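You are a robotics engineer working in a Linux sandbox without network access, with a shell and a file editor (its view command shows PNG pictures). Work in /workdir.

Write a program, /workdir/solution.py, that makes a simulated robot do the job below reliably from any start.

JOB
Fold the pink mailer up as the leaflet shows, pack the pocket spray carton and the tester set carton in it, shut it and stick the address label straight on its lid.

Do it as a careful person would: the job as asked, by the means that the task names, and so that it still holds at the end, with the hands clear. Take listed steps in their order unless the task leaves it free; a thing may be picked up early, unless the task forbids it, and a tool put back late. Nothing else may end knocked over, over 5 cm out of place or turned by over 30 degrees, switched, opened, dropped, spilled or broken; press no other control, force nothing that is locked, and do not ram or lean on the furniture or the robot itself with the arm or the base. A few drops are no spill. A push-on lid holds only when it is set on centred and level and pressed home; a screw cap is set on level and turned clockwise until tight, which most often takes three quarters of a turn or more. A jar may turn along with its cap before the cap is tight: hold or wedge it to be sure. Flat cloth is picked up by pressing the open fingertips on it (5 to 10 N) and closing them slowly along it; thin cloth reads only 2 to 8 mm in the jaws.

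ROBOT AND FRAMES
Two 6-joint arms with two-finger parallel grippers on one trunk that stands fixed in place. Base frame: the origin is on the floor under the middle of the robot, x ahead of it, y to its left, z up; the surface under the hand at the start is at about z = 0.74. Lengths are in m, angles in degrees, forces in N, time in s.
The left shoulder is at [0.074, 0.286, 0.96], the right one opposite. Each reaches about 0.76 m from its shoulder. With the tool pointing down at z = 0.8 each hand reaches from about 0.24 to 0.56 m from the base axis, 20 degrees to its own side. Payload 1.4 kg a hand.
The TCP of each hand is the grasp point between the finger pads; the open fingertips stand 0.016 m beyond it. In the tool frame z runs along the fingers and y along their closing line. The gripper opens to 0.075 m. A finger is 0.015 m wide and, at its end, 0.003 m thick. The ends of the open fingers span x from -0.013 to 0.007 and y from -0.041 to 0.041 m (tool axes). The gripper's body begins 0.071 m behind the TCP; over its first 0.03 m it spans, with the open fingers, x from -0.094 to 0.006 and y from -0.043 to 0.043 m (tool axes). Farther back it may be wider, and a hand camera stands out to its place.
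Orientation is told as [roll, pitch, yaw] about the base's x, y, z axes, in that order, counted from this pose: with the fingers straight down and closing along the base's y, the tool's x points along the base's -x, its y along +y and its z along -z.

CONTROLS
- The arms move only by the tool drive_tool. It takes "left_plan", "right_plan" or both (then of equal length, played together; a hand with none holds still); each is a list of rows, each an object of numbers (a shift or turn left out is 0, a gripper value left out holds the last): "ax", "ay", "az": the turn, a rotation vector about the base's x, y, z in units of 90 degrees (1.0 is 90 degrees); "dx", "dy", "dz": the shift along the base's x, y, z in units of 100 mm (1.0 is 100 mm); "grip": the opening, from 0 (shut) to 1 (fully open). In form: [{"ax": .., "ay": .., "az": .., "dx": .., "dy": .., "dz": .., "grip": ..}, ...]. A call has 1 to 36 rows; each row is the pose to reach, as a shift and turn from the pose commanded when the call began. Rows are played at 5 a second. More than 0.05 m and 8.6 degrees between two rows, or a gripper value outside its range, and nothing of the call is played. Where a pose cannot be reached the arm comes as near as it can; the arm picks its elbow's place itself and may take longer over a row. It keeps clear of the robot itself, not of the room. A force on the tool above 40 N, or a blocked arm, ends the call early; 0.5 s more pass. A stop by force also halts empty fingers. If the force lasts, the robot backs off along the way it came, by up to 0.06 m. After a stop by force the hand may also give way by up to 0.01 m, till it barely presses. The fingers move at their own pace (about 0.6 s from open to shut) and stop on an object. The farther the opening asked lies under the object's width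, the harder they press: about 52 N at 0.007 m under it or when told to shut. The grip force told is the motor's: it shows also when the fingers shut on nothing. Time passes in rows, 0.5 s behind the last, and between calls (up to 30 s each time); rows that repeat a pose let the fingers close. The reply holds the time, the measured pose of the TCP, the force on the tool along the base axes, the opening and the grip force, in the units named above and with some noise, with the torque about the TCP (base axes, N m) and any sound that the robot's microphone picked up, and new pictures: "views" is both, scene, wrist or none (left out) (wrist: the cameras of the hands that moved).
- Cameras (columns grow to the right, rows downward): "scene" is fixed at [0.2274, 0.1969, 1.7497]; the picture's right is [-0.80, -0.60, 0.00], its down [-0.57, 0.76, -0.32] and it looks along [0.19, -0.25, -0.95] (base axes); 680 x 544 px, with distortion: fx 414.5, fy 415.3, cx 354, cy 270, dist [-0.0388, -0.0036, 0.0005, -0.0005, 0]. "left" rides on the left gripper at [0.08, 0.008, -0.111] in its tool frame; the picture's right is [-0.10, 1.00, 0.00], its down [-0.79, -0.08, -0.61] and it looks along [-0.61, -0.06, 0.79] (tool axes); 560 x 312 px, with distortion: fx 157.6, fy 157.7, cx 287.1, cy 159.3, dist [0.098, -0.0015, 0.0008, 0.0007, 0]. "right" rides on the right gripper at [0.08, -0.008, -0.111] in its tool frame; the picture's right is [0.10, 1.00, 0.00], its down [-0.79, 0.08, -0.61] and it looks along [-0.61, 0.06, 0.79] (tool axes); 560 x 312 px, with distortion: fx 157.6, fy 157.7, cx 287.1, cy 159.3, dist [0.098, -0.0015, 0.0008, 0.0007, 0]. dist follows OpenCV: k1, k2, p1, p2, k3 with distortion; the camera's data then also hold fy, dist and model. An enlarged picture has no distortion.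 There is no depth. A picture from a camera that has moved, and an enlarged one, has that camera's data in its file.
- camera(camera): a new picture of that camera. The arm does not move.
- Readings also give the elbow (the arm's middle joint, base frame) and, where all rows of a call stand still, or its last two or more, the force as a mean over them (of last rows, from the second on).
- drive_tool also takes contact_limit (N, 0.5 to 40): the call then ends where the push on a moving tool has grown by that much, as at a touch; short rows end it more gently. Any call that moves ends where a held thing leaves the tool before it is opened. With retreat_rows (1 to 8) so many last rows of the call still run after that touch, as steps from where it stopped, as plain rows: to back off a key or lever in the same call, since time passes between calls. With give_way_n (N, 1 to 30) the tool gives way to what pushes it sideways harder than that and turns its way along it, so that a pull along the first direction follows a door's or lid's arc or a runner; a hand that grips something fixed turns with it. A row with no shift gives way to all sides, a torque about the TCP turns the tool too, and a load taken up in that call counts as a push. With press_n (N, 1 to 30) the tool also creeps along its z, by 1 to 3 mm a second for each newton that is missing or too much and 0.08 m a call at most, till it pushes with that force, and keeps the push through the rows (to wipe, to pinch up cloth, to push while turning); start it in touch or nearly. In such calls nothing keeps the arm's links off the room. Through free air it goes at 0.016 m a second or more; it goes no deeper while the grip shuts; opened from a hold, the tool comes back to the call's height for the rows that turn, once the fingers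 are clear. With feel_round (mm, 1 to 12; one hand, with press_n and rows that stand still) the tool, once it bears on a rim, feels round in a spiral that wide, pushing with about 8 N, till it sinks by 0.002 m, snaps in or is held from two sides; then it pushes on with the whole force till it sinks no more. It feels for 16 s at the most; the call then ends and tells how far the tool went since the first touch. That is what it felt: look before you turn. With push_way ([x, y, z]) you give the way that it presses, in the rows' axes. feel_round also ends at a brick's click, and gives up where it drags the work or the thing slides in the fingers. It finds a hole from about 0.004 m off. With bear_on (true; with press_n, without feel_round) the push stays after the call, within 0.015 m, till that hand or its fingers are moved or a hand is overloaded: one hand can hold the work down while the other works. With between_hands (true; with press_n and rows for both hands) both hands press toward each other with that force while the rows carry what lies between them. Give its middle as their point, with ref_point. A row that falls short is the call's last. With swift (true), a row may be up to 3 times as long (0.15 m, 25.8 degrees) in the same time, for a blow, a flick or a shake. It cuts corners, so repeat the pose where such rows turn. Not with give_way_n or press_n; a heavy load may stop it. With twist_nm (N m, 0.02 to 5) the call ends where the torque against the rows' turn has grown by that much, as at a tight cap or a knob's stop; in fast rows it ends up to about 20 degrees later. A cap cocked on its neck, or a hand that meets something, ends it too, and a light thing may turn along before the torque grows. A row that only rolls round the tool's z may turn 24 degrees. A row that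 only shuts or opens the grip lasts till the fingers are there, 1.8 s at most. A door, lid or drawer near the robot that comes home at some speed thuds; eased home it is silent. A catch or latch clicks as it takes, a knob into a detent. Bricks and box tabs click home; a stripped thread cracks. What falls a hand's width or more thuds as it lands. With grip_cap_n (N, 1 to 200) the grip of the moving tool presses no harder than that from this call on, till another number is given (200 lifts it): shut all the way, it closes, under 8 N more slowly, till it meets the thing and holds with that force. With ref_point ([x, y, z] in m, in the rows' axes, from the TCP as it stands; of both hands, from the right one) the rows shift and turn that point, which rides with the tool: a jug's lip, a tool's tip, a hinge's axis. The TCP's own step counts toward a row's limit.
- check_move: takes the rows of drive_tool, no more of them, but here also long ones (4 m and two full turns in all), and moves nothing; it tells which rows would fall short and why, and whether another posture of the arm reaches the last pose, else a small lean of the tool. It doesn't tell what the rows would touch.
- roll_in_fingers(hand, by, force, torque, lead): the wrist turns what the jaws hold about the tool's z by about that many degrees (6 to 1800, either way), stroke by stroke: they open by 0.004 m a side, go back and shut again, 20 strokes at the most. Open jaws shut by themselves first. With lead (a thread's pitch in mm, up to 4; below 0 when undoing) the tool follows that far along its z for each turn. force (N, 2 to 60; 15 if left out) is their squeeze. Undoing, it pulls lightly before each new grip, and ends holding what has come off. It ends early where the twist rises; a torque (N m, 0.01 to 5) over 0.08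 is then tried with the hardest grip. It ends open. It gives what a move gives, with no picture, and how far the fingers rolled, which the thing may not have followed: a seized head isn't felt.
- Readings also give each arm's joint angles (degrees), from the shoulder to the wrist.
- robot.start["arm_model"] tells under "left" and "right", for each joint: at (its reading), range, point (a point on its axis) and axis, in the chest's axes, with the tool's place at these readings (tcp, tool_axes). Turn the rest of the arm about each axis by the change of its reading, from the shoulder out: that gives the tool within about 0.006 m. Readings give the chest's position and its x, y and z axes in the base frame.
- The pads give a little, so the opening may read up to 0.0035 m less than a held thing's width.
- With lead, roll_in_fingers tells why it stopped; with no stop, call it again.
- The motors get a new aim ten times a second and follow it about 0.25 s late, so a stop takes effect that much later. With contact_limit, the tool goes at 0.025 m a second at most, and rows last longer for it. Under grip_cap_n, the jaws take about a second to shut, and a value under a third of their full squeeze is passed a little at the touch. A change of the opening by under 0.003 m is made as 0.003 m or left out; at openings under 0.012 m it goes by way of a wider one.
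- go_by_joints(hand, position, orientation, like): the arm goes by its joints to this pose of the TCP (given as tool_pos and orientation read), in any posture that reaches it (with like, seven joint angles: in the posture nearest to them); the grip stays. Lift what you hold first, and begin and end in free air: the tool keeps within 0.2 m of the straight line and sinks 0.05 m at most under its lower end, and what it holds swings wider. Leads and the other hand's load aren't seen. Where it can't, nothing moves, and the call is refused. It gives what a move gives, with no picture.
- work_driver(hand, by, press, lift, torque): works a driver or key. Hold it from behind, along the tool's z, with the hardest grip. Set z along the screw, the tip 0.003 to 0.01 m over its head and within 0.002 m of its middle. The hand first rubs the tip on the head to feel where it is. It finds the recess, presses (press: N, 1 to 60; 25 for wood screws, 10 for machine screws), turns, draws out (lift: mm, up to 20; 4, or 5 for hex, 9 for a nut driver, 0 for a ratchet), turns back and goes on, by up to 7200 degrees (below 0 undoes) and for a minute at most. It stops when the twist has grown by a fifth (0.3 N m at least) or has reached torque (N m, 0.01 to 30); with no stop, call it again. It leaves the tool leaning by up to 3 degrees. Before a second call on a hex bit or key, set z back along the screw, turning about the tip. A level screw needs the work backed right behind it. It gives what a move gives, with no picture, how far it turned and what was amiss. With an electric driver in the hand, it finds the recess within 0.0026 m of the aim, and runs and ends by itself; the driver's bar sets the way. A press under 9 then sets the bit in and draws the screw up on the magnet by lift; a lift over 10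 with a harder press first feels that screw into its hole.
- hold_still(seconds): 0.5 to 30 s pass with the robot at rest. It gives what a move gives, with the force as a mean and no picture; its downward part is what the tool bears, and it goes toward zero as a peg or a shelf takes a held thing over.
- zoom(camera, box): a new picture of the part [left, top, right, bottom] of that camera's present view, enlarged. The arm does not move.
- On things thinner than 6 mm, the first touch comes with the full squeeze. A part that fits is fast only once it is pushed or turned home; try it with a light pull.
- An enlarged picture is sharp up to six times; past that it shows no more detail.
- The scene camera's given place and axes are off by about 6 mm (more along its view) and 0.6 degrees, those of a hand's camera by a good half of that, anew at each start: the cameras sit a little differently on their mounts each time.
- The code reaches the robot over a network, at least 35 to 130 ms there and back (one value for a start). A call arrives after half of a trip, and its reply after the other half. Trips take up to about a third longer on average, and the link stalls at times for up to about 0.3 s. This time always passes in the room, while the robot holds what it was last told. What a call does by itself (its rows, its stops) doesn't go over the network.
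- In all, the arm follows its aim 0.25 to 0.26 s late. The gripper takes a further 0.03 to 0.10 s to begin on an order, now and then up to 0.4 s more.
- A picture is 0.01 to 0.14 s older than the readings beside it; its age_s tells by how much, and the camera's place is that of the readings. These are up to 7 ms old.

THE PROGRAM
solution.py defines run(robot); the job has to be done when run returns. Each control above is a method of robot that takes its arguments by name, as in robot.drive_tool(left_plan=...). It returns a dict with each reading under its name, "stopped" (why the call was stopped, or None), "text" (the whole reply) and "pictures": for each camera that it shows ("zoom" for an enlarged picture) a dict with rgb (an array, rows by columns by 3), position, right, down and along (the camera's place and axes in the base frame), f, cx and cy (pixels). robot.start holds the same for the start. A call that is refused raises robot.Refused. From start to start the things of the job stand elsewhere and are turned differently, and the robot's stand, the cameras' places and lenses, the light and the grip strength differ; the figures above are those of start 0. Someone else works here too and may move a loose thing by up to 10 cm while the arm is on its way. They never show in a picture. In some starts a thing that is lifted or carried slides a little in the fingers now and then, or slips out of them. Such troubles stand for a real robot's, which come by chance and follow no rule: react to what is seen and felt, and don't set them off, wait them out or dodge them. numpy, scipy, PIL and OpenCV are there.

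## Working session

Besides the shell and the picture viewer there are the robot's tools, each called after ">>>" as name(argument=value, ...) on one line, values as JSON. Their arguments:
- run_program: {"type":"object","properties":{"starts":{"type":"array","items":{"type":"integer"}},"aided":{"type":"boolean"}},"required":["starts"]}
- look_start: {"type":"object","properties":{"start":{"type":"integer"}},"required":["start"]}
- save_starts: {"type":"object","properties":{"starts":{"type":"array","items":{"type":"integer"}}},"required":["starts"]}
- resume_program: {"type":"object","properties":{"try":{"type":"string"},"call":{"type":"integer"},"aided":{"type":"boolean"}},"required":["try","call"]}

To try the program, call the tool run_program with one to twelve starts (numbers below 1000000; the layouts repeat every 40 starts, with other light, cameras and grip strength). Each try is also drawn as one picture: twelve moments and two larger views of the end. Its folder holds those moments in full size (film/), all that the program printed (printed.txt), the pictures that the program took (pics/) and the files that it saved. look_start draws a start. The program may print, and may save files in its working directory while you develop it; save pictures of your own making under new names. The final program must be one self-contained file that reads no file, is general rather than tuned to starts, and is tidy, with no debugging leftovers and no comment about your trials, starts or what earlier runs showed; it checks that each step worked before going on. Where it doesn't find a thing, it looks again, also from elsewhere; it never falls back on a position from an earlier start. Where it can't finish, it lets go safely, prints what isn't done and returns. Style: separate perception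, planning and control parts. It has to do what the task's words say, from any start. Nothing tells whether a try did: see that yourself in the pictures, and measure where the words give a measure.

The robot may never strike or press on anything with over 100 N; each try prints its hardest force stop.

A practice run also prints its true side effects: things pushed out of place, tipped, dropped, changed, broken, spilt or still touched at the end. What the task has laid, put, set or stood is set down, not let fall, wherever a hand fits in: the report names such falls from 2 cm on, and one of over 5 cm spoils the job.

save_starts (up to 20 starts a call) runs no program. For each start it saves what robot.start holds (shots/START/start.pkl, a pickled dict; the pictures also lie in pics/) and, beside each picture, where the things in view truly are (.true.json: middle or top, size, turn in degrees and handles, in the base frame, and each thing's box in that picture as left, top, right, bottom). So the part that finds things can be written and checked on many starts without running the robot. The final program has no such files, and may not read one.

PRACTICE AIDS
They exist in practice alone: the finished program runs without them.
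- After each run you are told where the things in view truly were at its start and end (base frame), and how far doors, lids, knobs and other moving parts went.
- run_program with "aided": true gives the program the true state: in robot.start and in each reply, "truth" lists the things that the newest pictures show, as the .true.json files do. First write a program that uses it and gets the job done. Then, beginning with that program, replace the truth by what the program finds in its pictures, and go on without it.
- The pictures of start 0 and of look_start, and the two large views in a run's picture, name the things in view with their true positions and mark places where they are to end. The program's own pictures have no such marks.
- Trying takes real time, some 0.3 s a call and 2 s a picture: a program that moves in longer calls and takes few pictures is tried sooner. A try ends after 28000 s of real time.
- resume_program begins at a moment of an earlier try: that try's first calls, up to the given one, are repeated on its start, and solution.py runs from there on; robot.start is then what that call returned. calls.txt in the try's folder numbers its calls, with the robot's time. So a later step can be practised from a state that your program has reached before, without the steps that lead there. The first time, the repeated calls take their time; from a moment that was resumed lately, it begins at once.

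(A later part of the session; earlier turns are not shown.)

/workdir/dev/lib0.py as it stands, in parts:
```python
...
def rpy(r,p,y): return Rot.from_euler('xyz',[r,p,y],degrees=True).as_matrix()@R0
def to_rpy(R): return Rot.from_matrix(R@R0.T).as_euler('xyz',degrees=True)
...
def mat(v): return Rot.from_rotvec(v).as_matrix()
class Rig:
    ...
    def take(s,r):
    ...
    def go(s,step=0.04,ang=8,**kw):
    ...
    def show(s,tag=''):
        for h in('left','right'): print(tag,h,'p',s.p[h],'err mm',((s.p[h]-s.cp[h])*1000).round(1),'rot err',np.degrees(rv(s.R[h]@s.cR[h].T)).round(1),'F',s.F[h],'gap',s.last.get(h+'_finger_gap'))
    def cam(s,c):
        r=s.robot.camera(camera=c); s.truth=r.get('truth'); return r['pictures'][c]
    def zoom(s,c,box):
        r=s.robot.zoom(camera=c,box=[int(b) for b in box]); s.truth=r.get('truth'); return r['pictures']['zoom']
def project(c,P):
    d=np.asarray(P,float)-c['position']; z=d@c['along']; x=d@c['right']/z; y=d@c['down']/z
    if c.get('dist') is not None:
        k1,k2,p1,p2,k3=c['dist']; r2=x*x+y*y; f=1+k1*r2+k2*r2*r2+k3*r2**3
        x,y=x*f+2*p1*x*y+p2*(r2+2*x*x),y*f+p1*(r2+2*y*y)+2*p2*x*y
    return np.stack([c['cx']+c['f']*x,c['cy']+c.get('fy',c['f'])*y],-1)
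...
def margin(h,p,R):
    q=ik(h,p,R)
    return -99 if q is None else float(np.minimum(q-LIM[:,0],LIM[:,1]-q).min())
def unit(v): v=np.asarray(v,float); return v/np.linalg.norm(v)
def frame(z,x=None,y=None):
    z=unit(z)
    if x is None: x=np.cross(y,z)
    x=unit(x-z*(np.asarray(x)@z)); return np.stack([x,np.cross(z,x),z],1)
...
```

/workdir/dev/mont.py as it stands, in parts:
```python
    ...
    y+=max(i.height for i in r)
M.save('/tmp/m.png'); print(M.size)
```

```bash
cd /workdir; cat > dev/e1.py <<'E'
def run(robot):
    r=Rig(robot)
    r.go(left=[([0.40,0.30,1.0],rpy(0,0,0),1)],right=[([0.25,-0.45,1.0],rpy(0,0,0),1)])
    c=r.cam('scene'); out=[]
    for ax,g in ((1,0),(0,1)):
        best=(-99,)
        for P in ([x,y,z] for x in (0.4,0.5,0.6) for y in (0.2,0.3,0.4) for z in (1.0,1.1,1.2)):
            P=np.array(P); v=unit(P-c['position'])
            for a in range(0,360,10):
                z=mat(v*np.radians(a))@unit(np.cross(v,[0,1,0]))
                for sg in (1,-1):
                    R=frame(z,x=sg*v) if ax==0 else frame(z,y=sg*v)
                    m=margin('left',P,R)
                    if m>best[0]: best=(m,P,R)
        m,P,R=best; print(m,P,to_rpy(R))
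        r.take(robot.go_by_joints(hand='left',position=list(P),orientation=list(to_rpy(R)))); r.cp['left'],r.cR['left']=P,R
        r.go(left=[(P,R,g)]); r.show()
        u,w=project(c,P+R@[-0.02,0,-0.11])
        out.append((r.zoom('scene',[max(0,u-130),max(0,w-115),u+130,w+115]),r.p['left'],r.R['left']))
    pickle.dump(out,open('fing.pkl','wb'))
E
cat dev/lib0.py dev/e1.py > solution.py
```

```text
(no output)
```

>>> run_program(starts=[8], aided=true)

```text
start 8: the program crashed; ended at 3 s after 3 calls; force stops 0; side effects: none; picture: runs/019_start8/film.png
truly, at the start (base frame, m): pink mailer middle [0.373, -0.042, 0.741], turned -104.0 degrees; pocket spray carton middle [0.312, 0.27, 0.749], turned -3.0 degrees; pink mailer inside top [0.377, -0.043, 0.742], turned -104.0 degrees; tester set carton middle [0.465, 0.223, 0.748], turned -25.0 degrees; address label middle [0.395, -0.377, 0.815], turned -66.0 degrees; pink mailer right front ear middle [0.271, -0.127, 0.741], turned to -0.0 degrees (shut 90.0, open 0.0); pink mailer right outer wall middle [0.345, -0.156, 0.741], turned to -0.0 degrees (shut 90.0, open 0.0); pink mailer right wall top middle [0.337, -0.187, 0.741], turned to -0.0 degrees (shut 90.0, open 0.0); pink mailer right inner wall middle [0.33, -0.217, 0.741], turned to -0.0 degrees (shut 90.0, open 0.0); pink mailer front wall middle [0.295, -0.023, 0.741], turned to 0.0 degrees (shut 90.0, open 0.0); pink mailer right back ear middle [0.424, -0.165, 0.741], turned to 0.0 degrees (shut 90.0, open 0.0); pink mailer back wall middle [0.451, -0.062, 0.741], turned to -0.0 degrees (shut 90.0, open 0.0); pink mailer left front ear middle [0.321, 0.08, 0.741], turned to -0.0 degrees (shut 90.0, open 0.0);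 pink mailer right lid wing middle [0.505, -0.176, 0.741], turned to 0.0 degrees (shut 90.0, open 0.0); pink mailer left outer wall middle [0.4, 0.071, 0.741], turned to -0.0 degrees (shut 90.0, open 0.0); pink mailer left wall top middle [0.408, 0.102, 0.741], turned to -0.0 degrees (shut 90.0, open 0.0)
truly, at the end (base frame, m): pink mailer middle [0.373, -0.042, 0.741], turned -104.0 degrees; pocket spray carton middle [0.312, 0.27, 0.749], turned -3.0 degrees; pink mailer inside top [0.377, -0.043, 0.742], turned -104.0 degrees; tester set carton middle [0.465, 0.223, 0.748], turned -25.0 degrees; address label middle [0.395, -0.377, 0.815], turned -66.0 degrees; label feeder middle [0.435, -0.36, 0.777], turned -66.0 degrees; pink mailer left inner wall middle [0.415, 0.132, 0.741], turned to -0.0 degrees (shut 90.0, open 0.0); pink mailer left wall top middle [0.408, 0.102, 0.741], turned to -0.0 degrees (shut 90.0, open 0.0); pink mailer left outer wall middle [0.4, 0.071, 0.741], turned to -0.0 degrees (shut 90.0, open 0.0); pink mailer left front ear middle [0.321, 0.08, 0.741], turned to -0.0 degrees (shut 90.0, open 0.0); pink mailer right inner wall middle [0.33, -0.217, 0.741], turned to -0.0 degrees (shut 90.0, open 0.0); pink mailer left back ear middle [0.475, 0.042, 0.741], turned to 0.0 degrees (shut 90.0, open 0.0); pink mailer right wall top middle [0.337, -0.187, 0.741], turned to -0.0 degrees (shut 90.0, open 0.0); pink mailer right outer wall middle [0.345, -0.156, 0.741], turned to -0.0 degrees (shut 90.0, open 0.0); pink mailer left lid wing middle [0.552, 0.015, 0.741], turned to 0.0 degrees (shut 90.0, open 0.0); pink mailer right front ear middle [0.271, -0.127, 0.741], turned to -0.0 degrees (shut 90.0, open 0.0)
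truly, parts that move: pink mailer right front ear turns from 90 (shut) to 0 (open) degrees: -0 at the start, -0 to -0 on the way, -0 at the end; pink mailer right outer wall turns from 90 (shut) to 0 (open) degrees: -0 at the start, -0 to -0 on the way, -0 at the end; pink mailer right wall top turns from 90 (shut) to 0 (open) degrees: -0 at the start, -0 to -0 on the way, -0 at the end; pink mailer right inner wall turns from 90 (shut) to 0 (open) degrees: -0 at the start, -0 to -0 on the way, -0 at the end; pink mailer front wall turns from 90 (shut) to 0 (open) degrees: 0 at the start, 0 to 0 on the way, 0 at the end; pink mailer right back ear turns from 90 (shut) to 0 (open) degrees: 0 at the start, 0 to 0 on the way, 0 at the end; pink mailer back wall turns from 90 (shut) to 0 (open) degrees: -0 at the start, -0 to -0 on the way, -0 at the end; pink mailer left front ear turns from 90 (shut) to 0 (open) degrees: -0 at the start, -0 to -0 on the way, -0 at the end
37.54341376193224 [0.4 0.2 1.2] [-107.0328  -28.1563   57.8227]
Traceback (most recent call last):
  File "solution.py", line 113, in run
    r.take(robot.go_by_joints(hand='left',position=list(P),orientation=list(to_rpy(R)))); r.cp['left'],r.cR['left']=P,R
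           ~~~~~~~~~~~~~~~~~~^^^^^^^^^^^^^^^^^^^^^^^^^^^^^^^^^^^^^^^^^^^^^^^^^^^^^^^^^^
Refused: it found no way there; nothing moved
```

```bash
cd /workdir; cat > /tmp/f.py <<'E'
import glob
exec(open('dev/lib0.py').read())
out=pickle.load(open(glob.glob('runs/019*/fing.pkl')[0],'rb'))
ims=[]
for k,(c,p,R) in enumerate(out):
    s=3
    a,z=np.meshgrid(np.arange(-140*s,140*s)/s,np.arange(-290*s,40*s)/s)
    ax=R[:,1] if k==1 else R[:,0]
    P=p+a[...,None]/1000*ax+z[...,None]/1000*R[:,2]
    q=project(c,P).astype(np.float32)
    o=cv2.remap(c['rgb'],q[...,0],q[...,1],cv2.INTER_CUBIC)
    o=(255*(o/255.)**0.6).astype(np.uint8)
    for i in range(-140,140,20):
        cv2.line(o,((i+140)*s,0),((i+140)*s,999),(255,0,0) if i==0 else (255,255,0),1); cv2.putText(o,str(i),((i+140)*s,980),0,0.4,(0,0,255))
    for i in range(-280,40,20):
        cv2.line(o,(0,(i+290)*s),(999,(i+290)*s),(255,0,0) if i==0 else (255,255,0),1); cv2.putText(o,str(i),(0,(i+290)*s),0,0.4,(0,0,255))
    ims.append(o)
cv2.imwrite('/tmp/m.png',np.hstack(ims)[...,::-1])
E
python3 /tmp/f.py
```

```text
Traceback (most recent call last):
  File "/tmp/f.py", line 3, in <module>
    out=pickle.load(open(glob.glob('runs/019*/fing.pkl')[0],'rb'))
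                         ~~~~~~~~~~~~~~~~~~~~~~~~~~~~~~~^^^
IndexError: list index out of range
```

View /tmp/m.png

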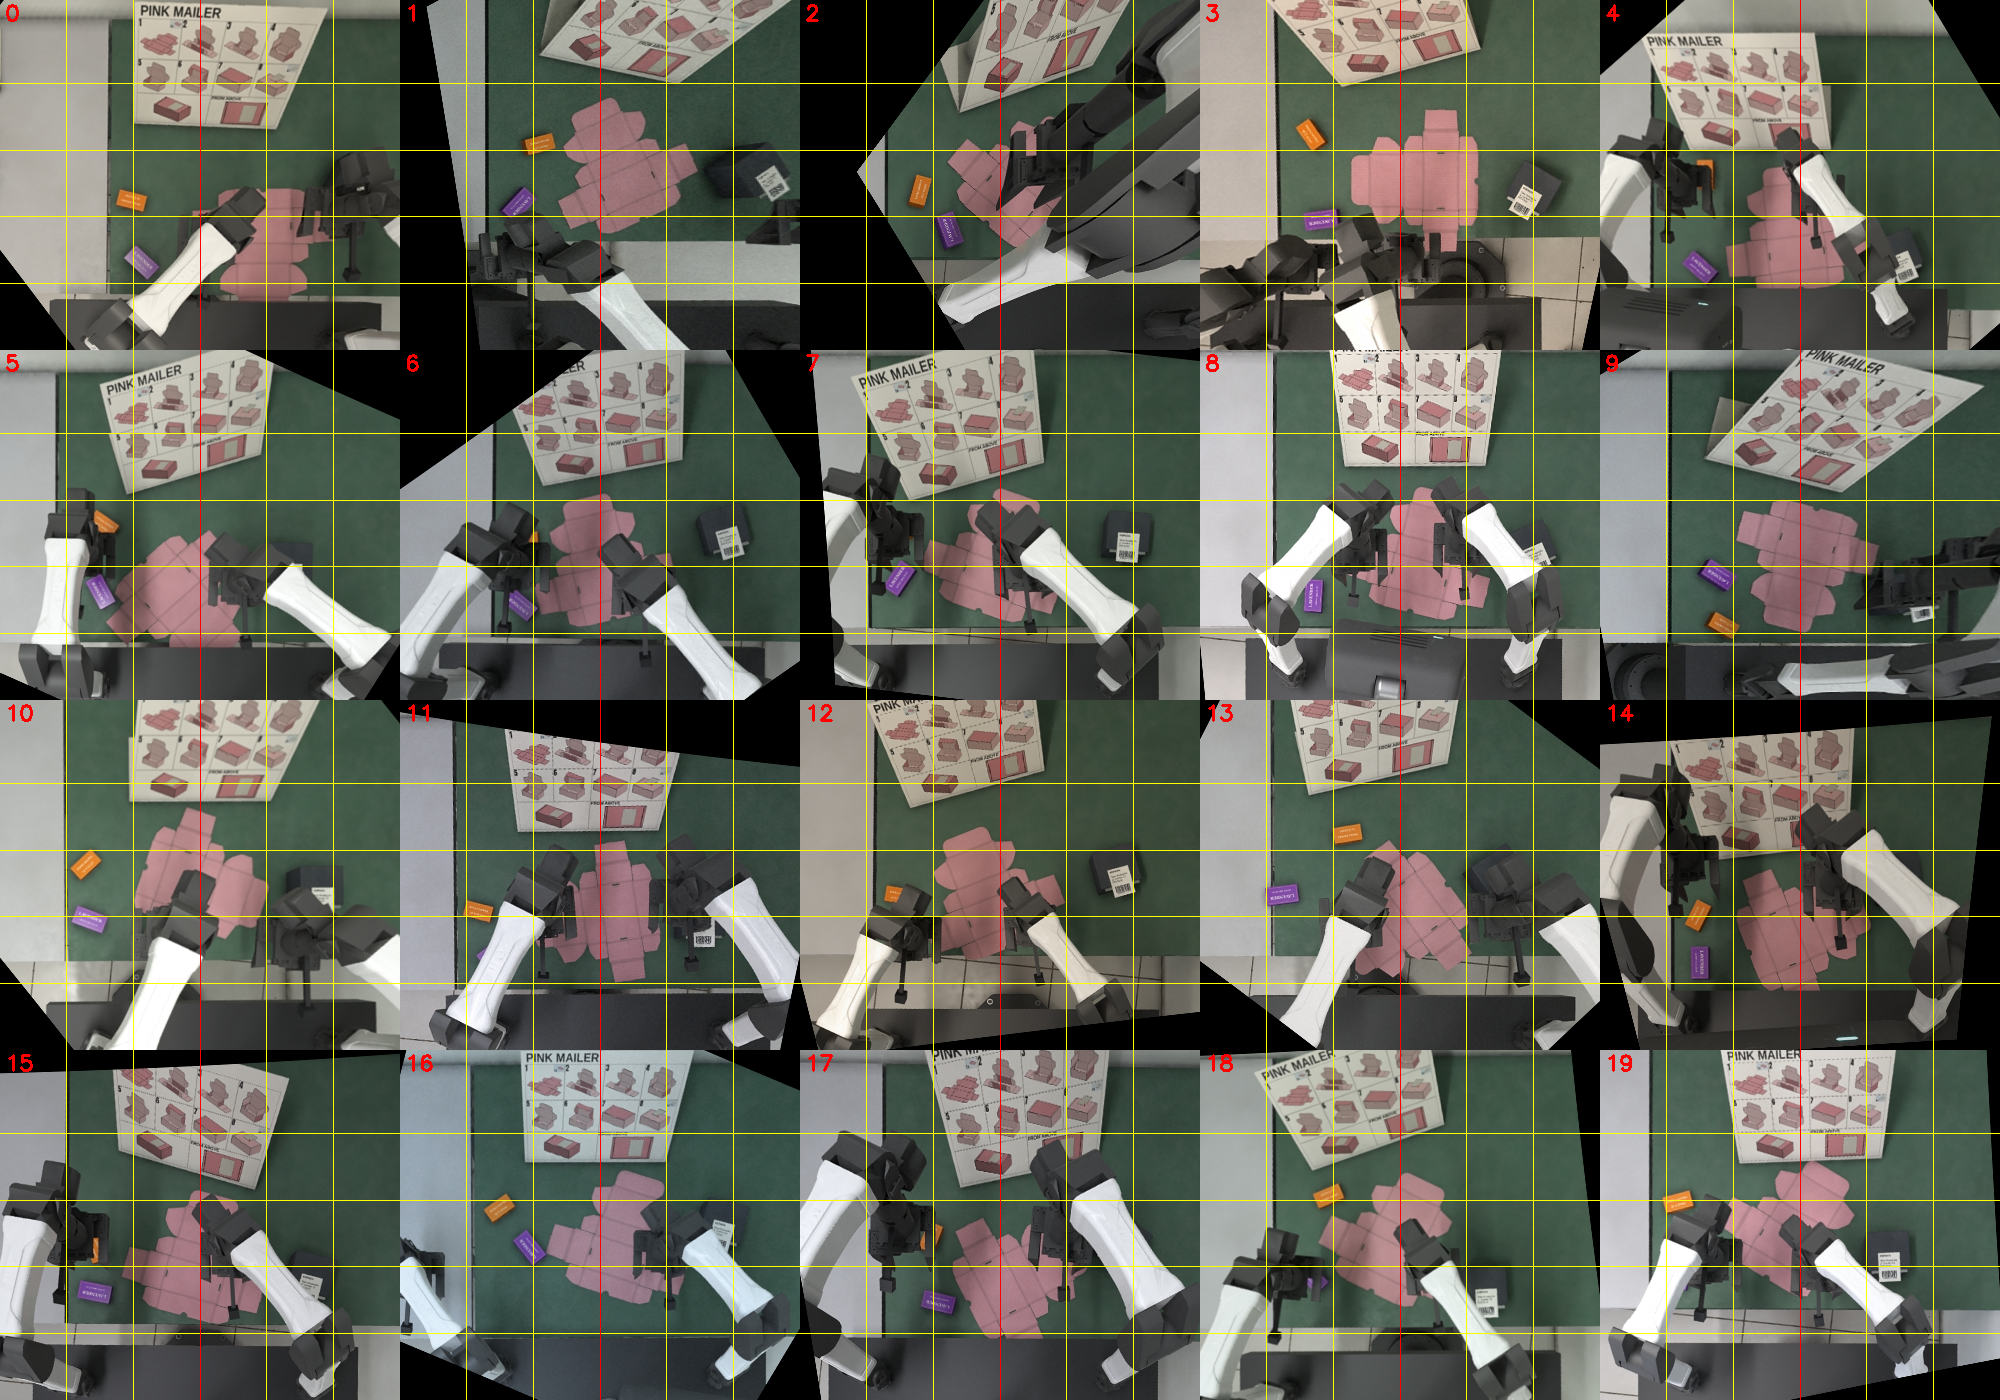

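```bash
cd /workdir && ls && ls dev runs && cat dev/lib0.py
```

```text
dev
pics
runs
shots
solution.py
start0
dev:
e1.py
e2.py
lib0.py
mont.py
rect.py

runs:
002_start8
003_start8
004_start8
005_start8
006_start8
007_start8
008_start7
009_start7
010_start7
011_start7
012_start7
013_start7
014_start7
015_start7
016_start7
017_start7
018_start7
019_start8
import numpy as np, cv2, time, pickle
from scipy.spatial.transform import Rotation as Rot
np.set_printoptions(precision=4,suppress=True,linewidth=200)
R0=np.diag([-1.,1.,-1.])
def rpy(r,p,y): return Rot.from_euler('xyz',[r,p,y],degrees=True).as_matrix()@R0
def to_rpy(R): return Rot.from_matrix(R@R0.T).as_euler('xyz',degrees=True)
def rv(R): return Rot.from_matrix(R).as_rotvec()
def mat(v): return Rot.from_rotvec(v).as_matrix()
class Rig:
    def __init__(s,robot):
        s.robot=robot; s.log=[]; s.take(robot.start)
        s.cp={h:s.p[h].copy() for h in('left','right')}; s.cR={h:s.R[h].copy() for h in('left','right')}
        s.g={h:min(1,robot.start[h+'_finger_gap']/0.075) for h in s.cp}
    def take(s,r):
        s.last=r
        ex=[l for l in r['text'].split('\n') if not l.startswith(('left_','right_','chest','time_s','left joints','right joints','truth'))]
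        if ex and not r['stopped']: print('TEXT',[e[:300] for e in ex])
        if 'left_tool_pos' in r or 'right_tool_pos' in r:
            if not hasattr(s,'p'): s.p={};s.R={};s.F={};s.q={}
            for h in('left','right'):
                if h+'_tool_pos' in r:
                    s.p[h]=np.array(r[h+'_tool_pos']); s.R[h]=rpy(*r[h+'_orientation']); s.F[h]=np.array(r[h+'_contact_force']); s.q[h]=np.array(r[h+'_joint angles'])
        return r
    def rows(s,h,way,step,ang):
        out=[]; p,R,g=s.cp[h],s.cR[h],s.g[h]
        for (p1,R1,g1) in way:
            p1=p if p1 is None else np.array(p1,float); R1=R if R1 is None else R1; g1=g if g1 is None else g1
            w=rv(R1@R.T); n=max(1,int(np.ceil(max(np.linalg.norm(p1-p)/step,np.degrees(np.linalg.norm(w))/ang))))
            for k in range(1,n+1): out.append((p+(p1-p)*k/n,mat(w*k/n)@R,g+(g1-g)*k/n))
            p,R,g=p1,R1,g1
        return out
    def go(s,step=0.04,ang=8,**kw):
        plans={h:s.rows(h,kw.pop(h),step,ang) for h in('left','right') if h in kw}
        n=max(len(v) for v in plans.values())
        for v in plans.values(): v+= [v[-1]]*(n-len(v))
        for i in range(0,n,36):
            a={}
            for h,v in plans.items():
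                a[h+'_plan']=[dict(zip(('dx','dy','dz','ax','ay','az','grip'),map(float,[*((p-s.cp[h])*10),*(rv(R@s.cR[h].T)/(np.pi/2)),g]))) for p,R,g in v[i:i+36]]
            r=s.take(s.robot.drive_tool(**a,**kw))
            for h,v in plans.items(): s.cp[h],s.cR[h],s.g[h]=v[i:i+36][-1]
            for h in plans:
                if h+' hand out of reach' in r['text']: s.cp[h],s.cR[h]=s.p[h].copy(),s.R[h].copy()
            if r['stopped']:
                print('STOPPED',r['stopped'])
                for h in (s.cp if 'limit' in r['stopped'] else plans): s.cp[h],s.cR[h]=s.p[h].copy(),s.R[h].copy()
                break
        return r
    def show(s,tag=''):
        for h in('left','right'): print(tag,h,'p',s.p[h],'err mm',((s.p[h]-s.cp[h])*1000).round(1),'rot err',np.degrees(rv(s.R[h]@s.cR[h].T)).round(1),'F',s.F[h],'gap',s.last.get(h+'_finger_gap'))
    def cam(s,c):
        r=s.robot.camera(camera=c); s.truth=r.get('truth'); return r['pictures'][c]
    def zoom(s,c,box):
        r=s.robot.zoom(camera=c,box=[int(b) for b in box]); s.truth=r.get('truth'); return r['pictures']['zoom']
def project(c,P):
    d=np.asarray(P,float)-c['position']; z=d@c['along']; x=d@c['right']/z; y=d@c['down']/z
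    if c.get('dist') is not None:
        k1,k2,p1,p2,k3=c['dist']; r2=x*x+y*y; f=1+k1*r2+k2*r2*r2+k3*r2**3
        x,y=x*f+2*p1*x*y+p2*(r2+2*x*x),y*f+p1*(r2+2*y*y)+2*p2*x*y
    return np.stack([c['cx']+c['f']*x,c['cy']+c.get('fy',c['f'])*y],-1)
LIM=np.array([[-148,173],[-88,118],[2,175],[-88,88],[2,178],[-118,118.]])
def ik(h,p,R,chest=0.96):
    sg=1 if h=='right' else -1
    W=np.asarray(p)+R@[-0.044,0,-0.166]-[0.06,-0.3*sg,chest]
    az=np.arctan2(W[1],W[0]); rad=np.array([np.cos(az),np.sin(az),0]); n=np.array([-rad[1],rad[0],0]); z=R[:,2]
    phi=np.arctan2(z@rad,z[2])%(2*np.pi); side=np.arcsin(np.clip(z@n,-1,1))
    a=W@rad-0.02-0.074*np.sin(phi); b=W[2]-0.074*np.cos(phi); L1,L2=0.264,0.2522
    c=(a*a+b*b-L1*L1-L2*L2)/(2*L1*L2)
    if abs(c)>1: return None
    e=np.arccos(c); q2=np.arctan2(a,b)-np.arctan2(L2*np.sin(e),L1+L2*np.cos(e)); q3=e+np.radians(13.76)
    x0=rad*np.cos(phi)-np.array([0,0,np.sin(phi)]); y0=np.cross(z,x0)
    q6=np.arctan2(R[:,0]@y0,R[:,0]@x0)
    return np.degrees([az*sg,q2,q3,phi-q2-q3,np.pi/2+side*sg,q6*sg])
def margin(h,p,R):
    q=ik(h,p,R)
    return -99 if q is None else float(np.minimum(q-LIM[:,0],LIM[:,1]-q).min())
def unit(v): v=np.asarray(v,float); return v/np.linalg.norm(v)
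def frame(z,x=None,y=None):
    z=unit(z)
    if x is None: x=np.cross(y,z)
    x=unit(x-z*(np.asarray(x)@z)); return np.stack([x,np.cross(z,x),z],1)
def Rz(d): return mat([0,0,np.radians(d)])
def angles(truth):
    o={}
    for t in (truth['things'] if isinstance(truth,dict) else truth):
        if 'now' in t: o[''.join(w[0] for w in t['name'].split()[2:])]=round(t['now'])
        elif t['name']=='pink mailer': o['M']=(t['centre'],t['yaw'],t['tilt'])
    return o
TIP=np.array([-0.002,0,0.016])
def tcp(tip,R,g=0,side=0): return np.asarray(tip)-R@(TIP+[0,side*(g*0.0375+0.0015),0])
class Fr:
    def __init__(s,c,yaw): s.c=np.array([c[0],c[1],0.74]); s.R=Rz(yaw); s.yaw=yaw
    def __call__(s,u,v,w): return s.c+s.R@np.array([u,v,w])/1000
    def d(s,u,v,w): return s.R@np.array([u,v,w],float)
    def inv(s,p): return (s.R.T@(p-s.c)*1000).round(1)
def mailer(truth):
    a=angles(truth)['M']; return Fr(a[0],a[1])
```

View /workdir/start0/pics/000_scene.png

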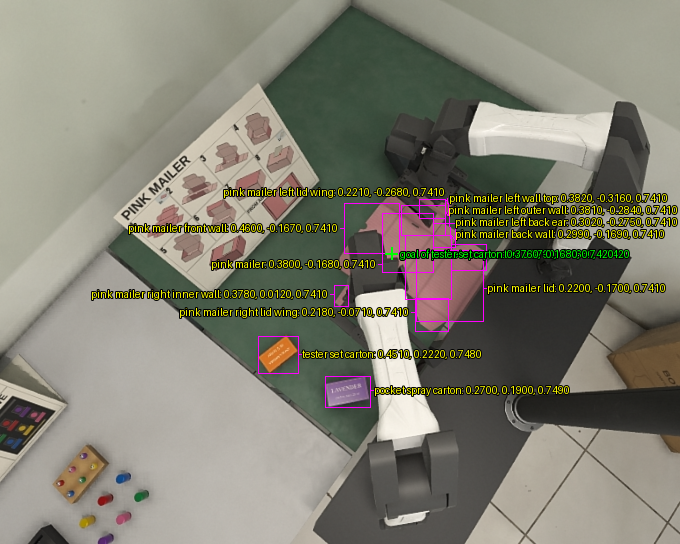

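```bash
cd /workdir && cat dev/e1.py; echo ------; cat dev/e2.py; echo -----; python3 -c "
import json
t=json.load(open('shots/7/pics/000_scene.true.json'))
print(type(t))
for x in (t['things'] if isinstance(t,dict) else t): print({k:v for k,v in x.items() if k!='box'})
if isinstance(t,dict): print([k for k in t])
"; ls shots/7 shots/7/pics
```

```text
def run(robot):
    r=Rig(robot)
    r.go(left=[([0.40,0.30,1.0],rpy(0,0,0),1)],right=[([0.25,-0.45,1.0],rpy(0,0,0),1)])
    c=r.cam('scene'); out=[]
    for ax,g in ((1,0),(0,1)):
        best=(-99,)
        for P in ([x,y,z] for x in (0.4,0.5,0.6) for y in (0.2,0.3,0.4) for z in (1.0,1.1,1.2)):
            P=np.array(P); v=unit(P-c['position'])
            for a in range(0,360,10):
                z=mat(v*np.radians(a))@unit(np.cross(v,[0,1,0]))
                for sg in (1,-1):
                    R=frame(z,x=sg*v) if ax==0 else frame(z,y=sg*v)
                    m=margin('left',P,R)
                    if m>best[0]: best=(m,P,R)
        m,P,R=best; print(m,P,to_rpy(R))
        r.take(robot.go_by_joints(hand='left',position=list(P),orientation=list(to_rpy(R)))); r.cp['left'],r.cR['left']=P,R
        r.go(left=[(P,R,g)]); r.show()
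        u,w=project(c,P+R@[-0.02,0,-0.11])
        out.append((r.zoom('scene',[max(0,u-130),max(0,w-115),u+130,w+115]),r.p['left'],r.R['left']))
    pickle.dump(out,open('fing.pkl','wb'))
------
def run(robot):
    r=Rig(robot); r.cam('scene'); M=mailer(r.truth)
    def st(tag,h='right',side=0):
        print(tag,'tip',M.inv(r.p[h]+r.R[h]@TIP),'err',(M.R.T@(r.p[h]-r.cp[h])*1000).round(0),'F',(M.R.T@r.F[h]).round(0),{k:v for k,v in angles(r.last['truth']).items() if v!=0 and k!='M'})
    RL=frame(M.d(0.7,0.0,-1),x=[-1,1,0])
    def RR(a): return mat(M.d(0,1,0)*np.radians(a))@frame(M.d(0,0.3,-1),y=M.d(1,0,0)*-1)
    def P(u,w,a): return (tcp(M(u,0,w),RR(a)),RR(a),0)
    def arc(a0,a1,rad,t): return [P(87+rad*np.cos(np.radians(a)),rad*np.sin(np.radians(a)),t) for a in np.linspace(a0,a1,int(abs(a1-a0)/10)+2)]
    r.show();r.go(left=[(r.cp['left']+[0,0,0.03],None,0)]);r.show();r.go(right=[(r.cp['right']+[0,0,0.03],None,1)]);r.show()
    r.go(left=[(r.cp['left']+[0,0,0.03],None,0),(tcp(M(-70,0,30),RL),RL,0)],right=[P(220,30,55)]);r.show();print(r.q,ik('right',*P(220,30,55)[:2]));return
    r.go(left=[(tcp(M(-70,0,18),RL),RL,0)],step=0.01);r.go(left=[(tcp(M(-70,0,-25),RL),RL,0)],step=0.003); st('L','left',0)
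    r.go(right=[P(200,10,55),P(158,7,55)],step=0.008);st('under')
    r.go(right=[P(148,20,55),P(135,30,55)],step=0.008);st('up')
    r.go(right=[P(120,25,55)],step=0.008);st('in')
    for a in (90,125,150,175,190):
        r.go(right=arc(35,a,42,55 if a<100 else 30),step=0.015);st('fold %d'%a)
        r.go(right=arc(a,25,44,55 if a<100 else 30),step=0.015);st('  rel')
    print(angles(r.last['truth']))
-----
<class 'dict'>
{'name': 'pink mailer', 'centre': [0.374, 0.027, 0.741], 'size': [0.174, 0.102, 0.002], 'yaw': -110.0, 'tilt': 0, 'foot_top_z': [0.74, 0.742]}
{'name': 'pocket spray carton', 'centre': [0.369, 0.295, 0.749], 'size': [0.095, 0.052, 0.018], 'yaw': -34.0, 'tilt': 0, 'foot_top_z': [0.74, 0.758]}
{'name': 'pink mailer inside', 'top': [0.378, 0.025, 0.742], 'size': [0.132, 0.076], 'yaw': -110.0}
{'name': 'tester set carton', 'centre': [0.517, 0.297, 0.748], 'size': [0.082, 0.046, 0.017], 'yaw': -145.0, 'tilt': 0, 'foot_top_z': [0.74, 0.757]}
{'name': 'address label', 'centre': [0.433, -0.366, 0.815], 'size': [0.06, 0.08, 0.0], 'yaw': -95.0, 'tilt': 0, 'foot_top_z': [0.815, 0.816]}
{'name': 'pink mailer left front ear', 'centre': [0.335, 0.153, 0.741], 'handles': [[0.344, 0.168, 0.741]], 'moves': 'turns', 'axis': [0.94, -0.33, 0.0], 'pivot': [0.326, 0.133, 0.741], 'now': -0.0, 'shut_open': [90.0, 0.0]}
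{'name': 'pink mailer left wall top', 'centre': [0.424, 0.167, 0.741], 'moves': 'turns', 'axis': [0.94, -0.33, 0.0], 'pivot': [0.423, 0.164, 0.741], 'now': -0.0, 'shut_open': [90.0, 0.0]}
{'name': 'pink mailer left inner wall', 'centre': [0.434, 0.196, 0.741], 'handles': [[0.441, 0.216, 0.741]], 'moves': 'turns', 'axis': [0.94, -0.33, 0.0], 'pivot': [0.425, 0.169, 0.741], 'now': -0.0, 'shut_open': [90.0, 0.0]}
{'name': 'pink mailer left outer wall', 'centre': [0.413, 0.136, 0.741], 'moves': 'turns', 'axis': [0.94, -0.33, 0.0], 'pivot': [0.403, 0.109, 0.741], 'now': -0.0, 'shut_open': [90.0, 0.0]}
{'name': 'pink mailer right front ear', 'centre': [0.264, -0.047, 0.741], 'handles': [[0.262, -0.065, 0.741]], 'moves': 'turns', 'axis': [-0.94, 0.33, 0.0], 'pivot': [0.269, -0.026, 0.741], 'now': -0.0, 'shut_open': [90.0, 0.0]}
{'name': 'pink mailer right wall top', 'centre': [0.324, -0.114, 0.741], 'moves': 'turns', 'axis': [-0.94, 0.33, 0.0], 'pivot': [0.325, -0.111, 0.741], 'now': -0.0, 'shut_open': [90.0, 0.0]}
{'name': 'pink mailer right outer wall', 'centre': [0.335, -0.083, 0.741], 'moves': 'turns', 'axis': [-0.94, 0.33, 0.0], 'pivot': [0.345, -0.056, 0.741], 'now': -0.0, 'shut_open': [90.0, 0.0]}
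{'name': 'pink mailer right inner wall', 'centre': [0.314, -0.143, 0.741], 'handles': [[0.307, -0.163, 0.741]], 'moves': 'turns', 'axis': [-0.94, 0.33, 0.0], 'pivot': [0.323, -0.116, 0.741], 'now': -0.0, 'shut_open': [90.0, 0.0]}
{'name': 'pink mailer front wall', 'centre': [0.298, 0.053, 0.741], 'moves': 'turns', 'axis': [0.33, 0.94, 0.0], 'pivot': [0.326, 0.044, 0.741], 'now': 0.0, 'shut_open': [90.0, 0.0]}
{'name': 'pink mailer left back ear', 'centre': [0.484, 0.101, 0.741], 'handles': [[0.486, 0.118, 0.741]], 'moves': 'turns', 'axis': [0.94, -0.33, 0.0], 'pivot': [0.479, 0.079, 0.741], 'now': 0.0, 'shut_open': [90.0, 0.0]}
{'name': 'pink mailer right back ear', 'centre': [0.413, -0.1, 0.741], 'handles': [[0.404, -0.115, 0.741]], 'moves': 'turns', 'axis': [-0.94, 0.33, 0.0], 'pivot': [0.422, -0.08, 0.741], 'now': 0.0, 'shut_open': [90.0, 0.0]}
['time_s', 'things']
shots/7:
pics
start.pkl

shots/7/pics:
000_left.json
000_left.png
000_left.true.json
000_right.json
000_right.png
000_right.true.json
000_scene.json
000_scene.png
000_scene.true.json
```

```bash
cd /workdir && cat > dev/e1.py <<'EOF'
def run(robot):
    r=Rig(robot)
    r.go(left=[([0.40,0.30,1.0],rpy(0,0,0),1)],right=[([0.25,-0.45,1.0],rpy(0,0,0),1)])
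    c=r.cam('scene'); out=[]
    P=np.array([0.58,0.25,1.1]); v=unit(P-c['position'])
    z=unit(np.cross(v,[0,-1,0])); z=z*np.sign(z[0])
    Rx_=frame(z,x=v); Ry_=frame(z,y=v)
    print(margin('left',P,Rx_),margin('left',P,Ry_))
    for R,g in ((Rx_,1),(Rx_,0),(Ry_,0)):
        r.go(left=[(P,R,g),(P,R,g),(P,R,g)]); r.show()
        u,w=project(c,P+R@[-0.02,0,-0.09])
        out.append((r.zoom('scene',[max(0,u-90),max(0,w-72),u+90,w+72]),r.p['left'],r.R['left']))
    pickle.dump(out,open('fing.pkl','wb'))
EOF
cat dev/lib0.py dev/e1.py > solution.py; python3 -c "
import json;print(json.load(open('shots/8/pics/000_scene.json')))
import pickle;s=pickle.load(open('shots/8/start.pkl','rb'));print(s.keys());print(s['arm_model']['left'])"
```

```text
{'position': [-0.1094, -0.0357, 2.0796], 'right': [-0.0795, -0.9968, 0.0], 'down': [-0.9242, 0.0738, -0.3747], 'along': [0.3735, -0.0298, -0.9271], 'f': 724.0, 'cx': 354.0, 'cy': 270.0, 'fy': 725.5, 'dist': [-0.0388, -0.0036, 0.0005, -0.0005, 0], 'model': 'radial', 'age_s': 0.069}
dict_keys(['stopped', 'text', 'time_s', 'left_tool_pos', 'left_orientation', 'left_contact_force', 'left_torque', 'left_finger_gap', 'left_grip_force', 'left_joint angles', 'left_elbow', 'right_tool_pos', 'right_orientation', 'right_contact_force', 'right_torque', 'right_finger_gap', 'right_grip_force', 'right_joint angles', 'right_elbow', 'chest position', 'chest axes', 'pictures', 'arm_model'])
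{'at': [41.12, 11.37, 0.0, 83.5, 84.67, 89.63, 41.12], 'range': [[-148.0, 173.0], [-88.0, 118.0], [0.0, 0.0], [2.0, 175.0], [-88.0, 88.0], [2.0, 178.0], [-118.0, 118.0]], 'point': [[0.06, 0.3, -0.0409], [0.075, 0.2868, 0.0], [0.075, 0.2868, 0.0], [0.1142, 0.2526, 0.2588], [0.302, 0.0887, 0.2978], [0.3322, 0.0624, 0.2242], [0.3025, 0.088, 0.1885]], 'axis': [[0.0, 0.0, -1.0], [0.6577, 0.7533, 0.0], [0.0, 0.0, 0.0], [0.6577, 0.7533, 0.0], [0.6577, 0.7533, 0.0], [0.7533, -0.6577, 0.0081], [-0.0019, 0.0102, 0.9999]], 'slides': [False, False, False, False, False, False, False], 'tcp': [0.2588, 0.0867, 0.0575], 'tool_axes': [[-1.0, 0.0002, -0.0019], [0.0002, 1.0, -0.0102], [0.0019, -0.0102, -0.9999]]}
```

>>> run_program(starts=[8], aided=true)

```text
start 8: the program ran to its end; ended at 9 s after 8 calls; force stops 0; side effects: none; picture: runs/020_start8/film.png
truly, at the start (base frame, m): pink mailer middle [0.373, -0.042, 0.741], turned -104.0 degrees; pocket spray carton middle [0.312, 0.27, 0.749], turned -3.0 degrees; pink mailer inside top [0.377, -0.043, 0.742], turned -104.0 degrees; tester set carton middle [0.465, 0.223, 0.748], turned -25.0 degrees; address label middle [0.395, -0.377, 0.815], turned -66.0 degrees; pink mailer right front ear middle [0.271, -0.127, 0.741], turned to -0.0 degrees (shut 90.0, open 0.0); pink mailer right outer wall middle [0.345, -0.156, 0.741], turned to -0.0 degrees (shut 90.0, open 0.0); pink mailer right wall top middle [0.337, -0.187, 0.741], turned to -0.0 degrees (shut 90.0, open 0.0); pink mailer right inner wall middle [0.33, -0.217, 0.741], turned to -0.0 degrees (shut 90.0, open 0.0); pink mailer front wall middle [0.295, -0.023, 0.741], turned to 0.0 degrees (shut 90.0, open 0.0); pink mailer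 right back ear middle [0.424, -0.165, 0.741], turned to 0.0 degrees (shut 90.0, open 0.0); pink mailer back wall middle [0.451, -0.062, 0.741], turned to -0.0 degrees (shut 90.0, open 0.0); pink mailer left front ear middle [0.321, 0.08, 0.741], turned to -0.0 degrees (shut 90.0, open 0.0); pink mailer right lid wing middle [0.505, -0.176, 0.741], turned to 0.0 degrees (shut 90.0, open 0.0); pink mailer left outer wall middle [0.4, 0.071, 0.741], turned to -0.0 degrees (shut 90.0, open 0.0); pink mailer left wall top middle [0.408, 0.102, 0.741], turned to -0.0 degrees (shut 90.0, open 0.0)
truly, at the end (base frame, m): pink mailer middle [0.373, -0.042, 0.741], turned -104.0 degrees; pocket spray carton middle [0.312, 0.27, 0.749], turned -3.0 degrees; pink mailer inside top [0.377, -0.043, 0.742], turned -104.0 degrees; tester set carton middle [0.465, 0.223, 0.748], turned -25.0 degrees; address label middle [0.395, -0.377, 0.815], turned -66.0 degrees; label feeder middle [0.435, -0.36, 0.777], turned -66.0 degrees; pink mailer right inner wall middle [0.33, -0.217, 0.741], turned to -0.0 degrees (shut 90.0, open 0.0); pink mailer right wall top middle [0.337, -0.187, 0.741], turned to -0.0 degrees (shut 90.0, open 0.0); pink mailer left inner wall middle [0.415, 0.132, 0.741], turned to -0.0 degrees (shut 90.0, open 0.0); pink mailer right outer wall middle [0.345, -0.156, 0.741], turned to -0.0 degrees (shut 90.0, open 0.0); pink mailer left wall top middle [0.408, 0.102, 0.741], turned to -0.0 degrees (shut 90.0, open 0.0); pink mailer left back ear middle [0.475, 0.042, 0.741], turned to 0.0 degrees (shut 90.0, open 0.0); pink mailer left lid wing middle [0.552, 0.015, 0.741], turned to 0.0 degrees (shut 90.0, open 0.0); pink mailer right front ear middle [0.271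, -0.127, 0.741], turned to -0.0 degrees (shut 90.0, open 0.0); pink mailer right back ear middle [0.424, -0.165, 0.741], turned to 0.0 degrees (shut 90.0, open 0.0); pink mailer left outer wall middle [0.4, 0.071, 0.741], turned to -0.0 degrees (shut 90.0, open 0.0)
truly, parts that move: pink mailer right front ear turns from 90 (shut) to 0 (open) degrees: -0 at the start, -0 to -0 on the way, -0 at the end; pink mailer right outer wall turns from 90 (shut) to 0 (open) degrees: -0 at the start, -0 to -0 on the way, -0 at the end; pink mailer right wall top turns from 90 (shut) to 0 (open) degrees: -0 at the start, -0 to -0 on the way, -0 at the end; pink mailer right inner wall turns from 90 (shut) to 0 (open) degrees: -0 at the start, -0 to -0 on the way, -0 at the end; pink mailer front wall turns from 90 (shut) to 0 (open) degrees: 0 at the start, 0 to 0 on the way, 0 at the end; pink mailer right back ear turns from 90 (shut) to 0 (open) degrees: 0 at the start, 0 to 0 on the way, 0 at the end; pink mailer back wall turns from 90 (shut) to 0 (open) degrees: -0 at the start, -0 to -0 on the way, -0 at the end; pink mailer left front ear turns from 90 (shut) to 0 (open) degrees: -0 at the start, -0 to -0 on the way, -0 at the end
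-12.203360395889831 -15.535805143760484
TEXT ['left hand out of reach, approached as far as the arm can: row 16 (row 16: joint 4 at its end (1 is at the shoulder); short by 0.012 m and 8.0 degrees)']
 left p [0.5674 0.2541 1.0962] err mm [0. 0. 0.] rot err [0. 0. 0.] F [-0.3  0.1  1.8] gap 0.0751
 right p [ 0.2488 -0.4511  0.9996] err mm [-1.2 -1.1 -0.4] rot err [-0.3  0.1 -0.3] F [-2.1  1.7 -0.4] gap 0.0751
TEXT ['left hand out of reach, approached as far as the arm can: row 1 (row 1: joint 4 at its end (1 is at the shoulder); short by 0.006 m and 4.0 degrees)']
 left p [0.569  0.2532 1.0969] err mm [0. 0. 0.] rot err [0. 0. 0.] F [-4.7  0.4 -0.2] gap 0.0381
 right p [ 0.2488 -0.4511  0.9996] err mm [-1.2 -1.1 -0.4] rot err [-0.3  0.1 -0.3] F [-1.3  0.6  0. ] gap 0.0751
TEXT ['left hand out of reach, approached as far as the arm can: row 3 (row 3: joint 4 at its end (1 is at the shoulder); short by 0.002 m and 8.0 degrees)']
 left p [0.5715 0.2509 1.099 ] err mm [0. 0. 0.] rot err [0. 0. 0.] F [-0.8  0.1 -2.4] gap 0.0
 right p [ 0.2488 -0.4511  0.9996] err mm [-1.2 -1.1 -0.4] rot err [-0.3  0.  -0.3] F [-1.1  1.  -1.1] gap 0.0751
```

```bash
cd /workdir && rm -f /tmp/m.png && cat > /tmp/f.py <<'EOF'
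exec(open('dev/lib0.py').read())
out=pickle.load(open('runs/020_start8/fing.pkl','rb'))
ims=[]
for k,(c,p,R) in enumerate(out):
    ax=1 if k<2 else 0
    s=3.0; a,b=np.meshgrid(np.arange(-130,130,1/s),np.arange(-200,40,1/s))
    P=np.zeros(a.shape+(3,)); P[...,ax]=a/1000; P[...,2]=b/1000
    uv=project(c,P@R.T+p).astype(np.float32)
    im=cv2.remap(c['rgb'],uv[...,0],uv[...,1],cv2.INTER_LINEAR)
    im=(255*(im/255.)**0.6).astype(np.uint8)
    for t in range(-120,121,20): cv2.line(im,(int((t+130)*s),0),(int((t+130)*s),2000),(255,0,0) if t==0 else (255,255,0),1)
    for t in range(-200,41,20): cv2.line(im,(0,int((t+200)*s)),(2000,int((t+200)*s)),(255,0,0) if t==0 else (255,255,0),1)
    ims.append(im)
cv2.imwrite('/tmp/m.png',cv2.resize(np.hstack([ims[0],ims[2]]),None,fx=.9,fy=.9)[...,::-1])
EOF
python3 /tmp/f.py
```

```text
(no output)
```

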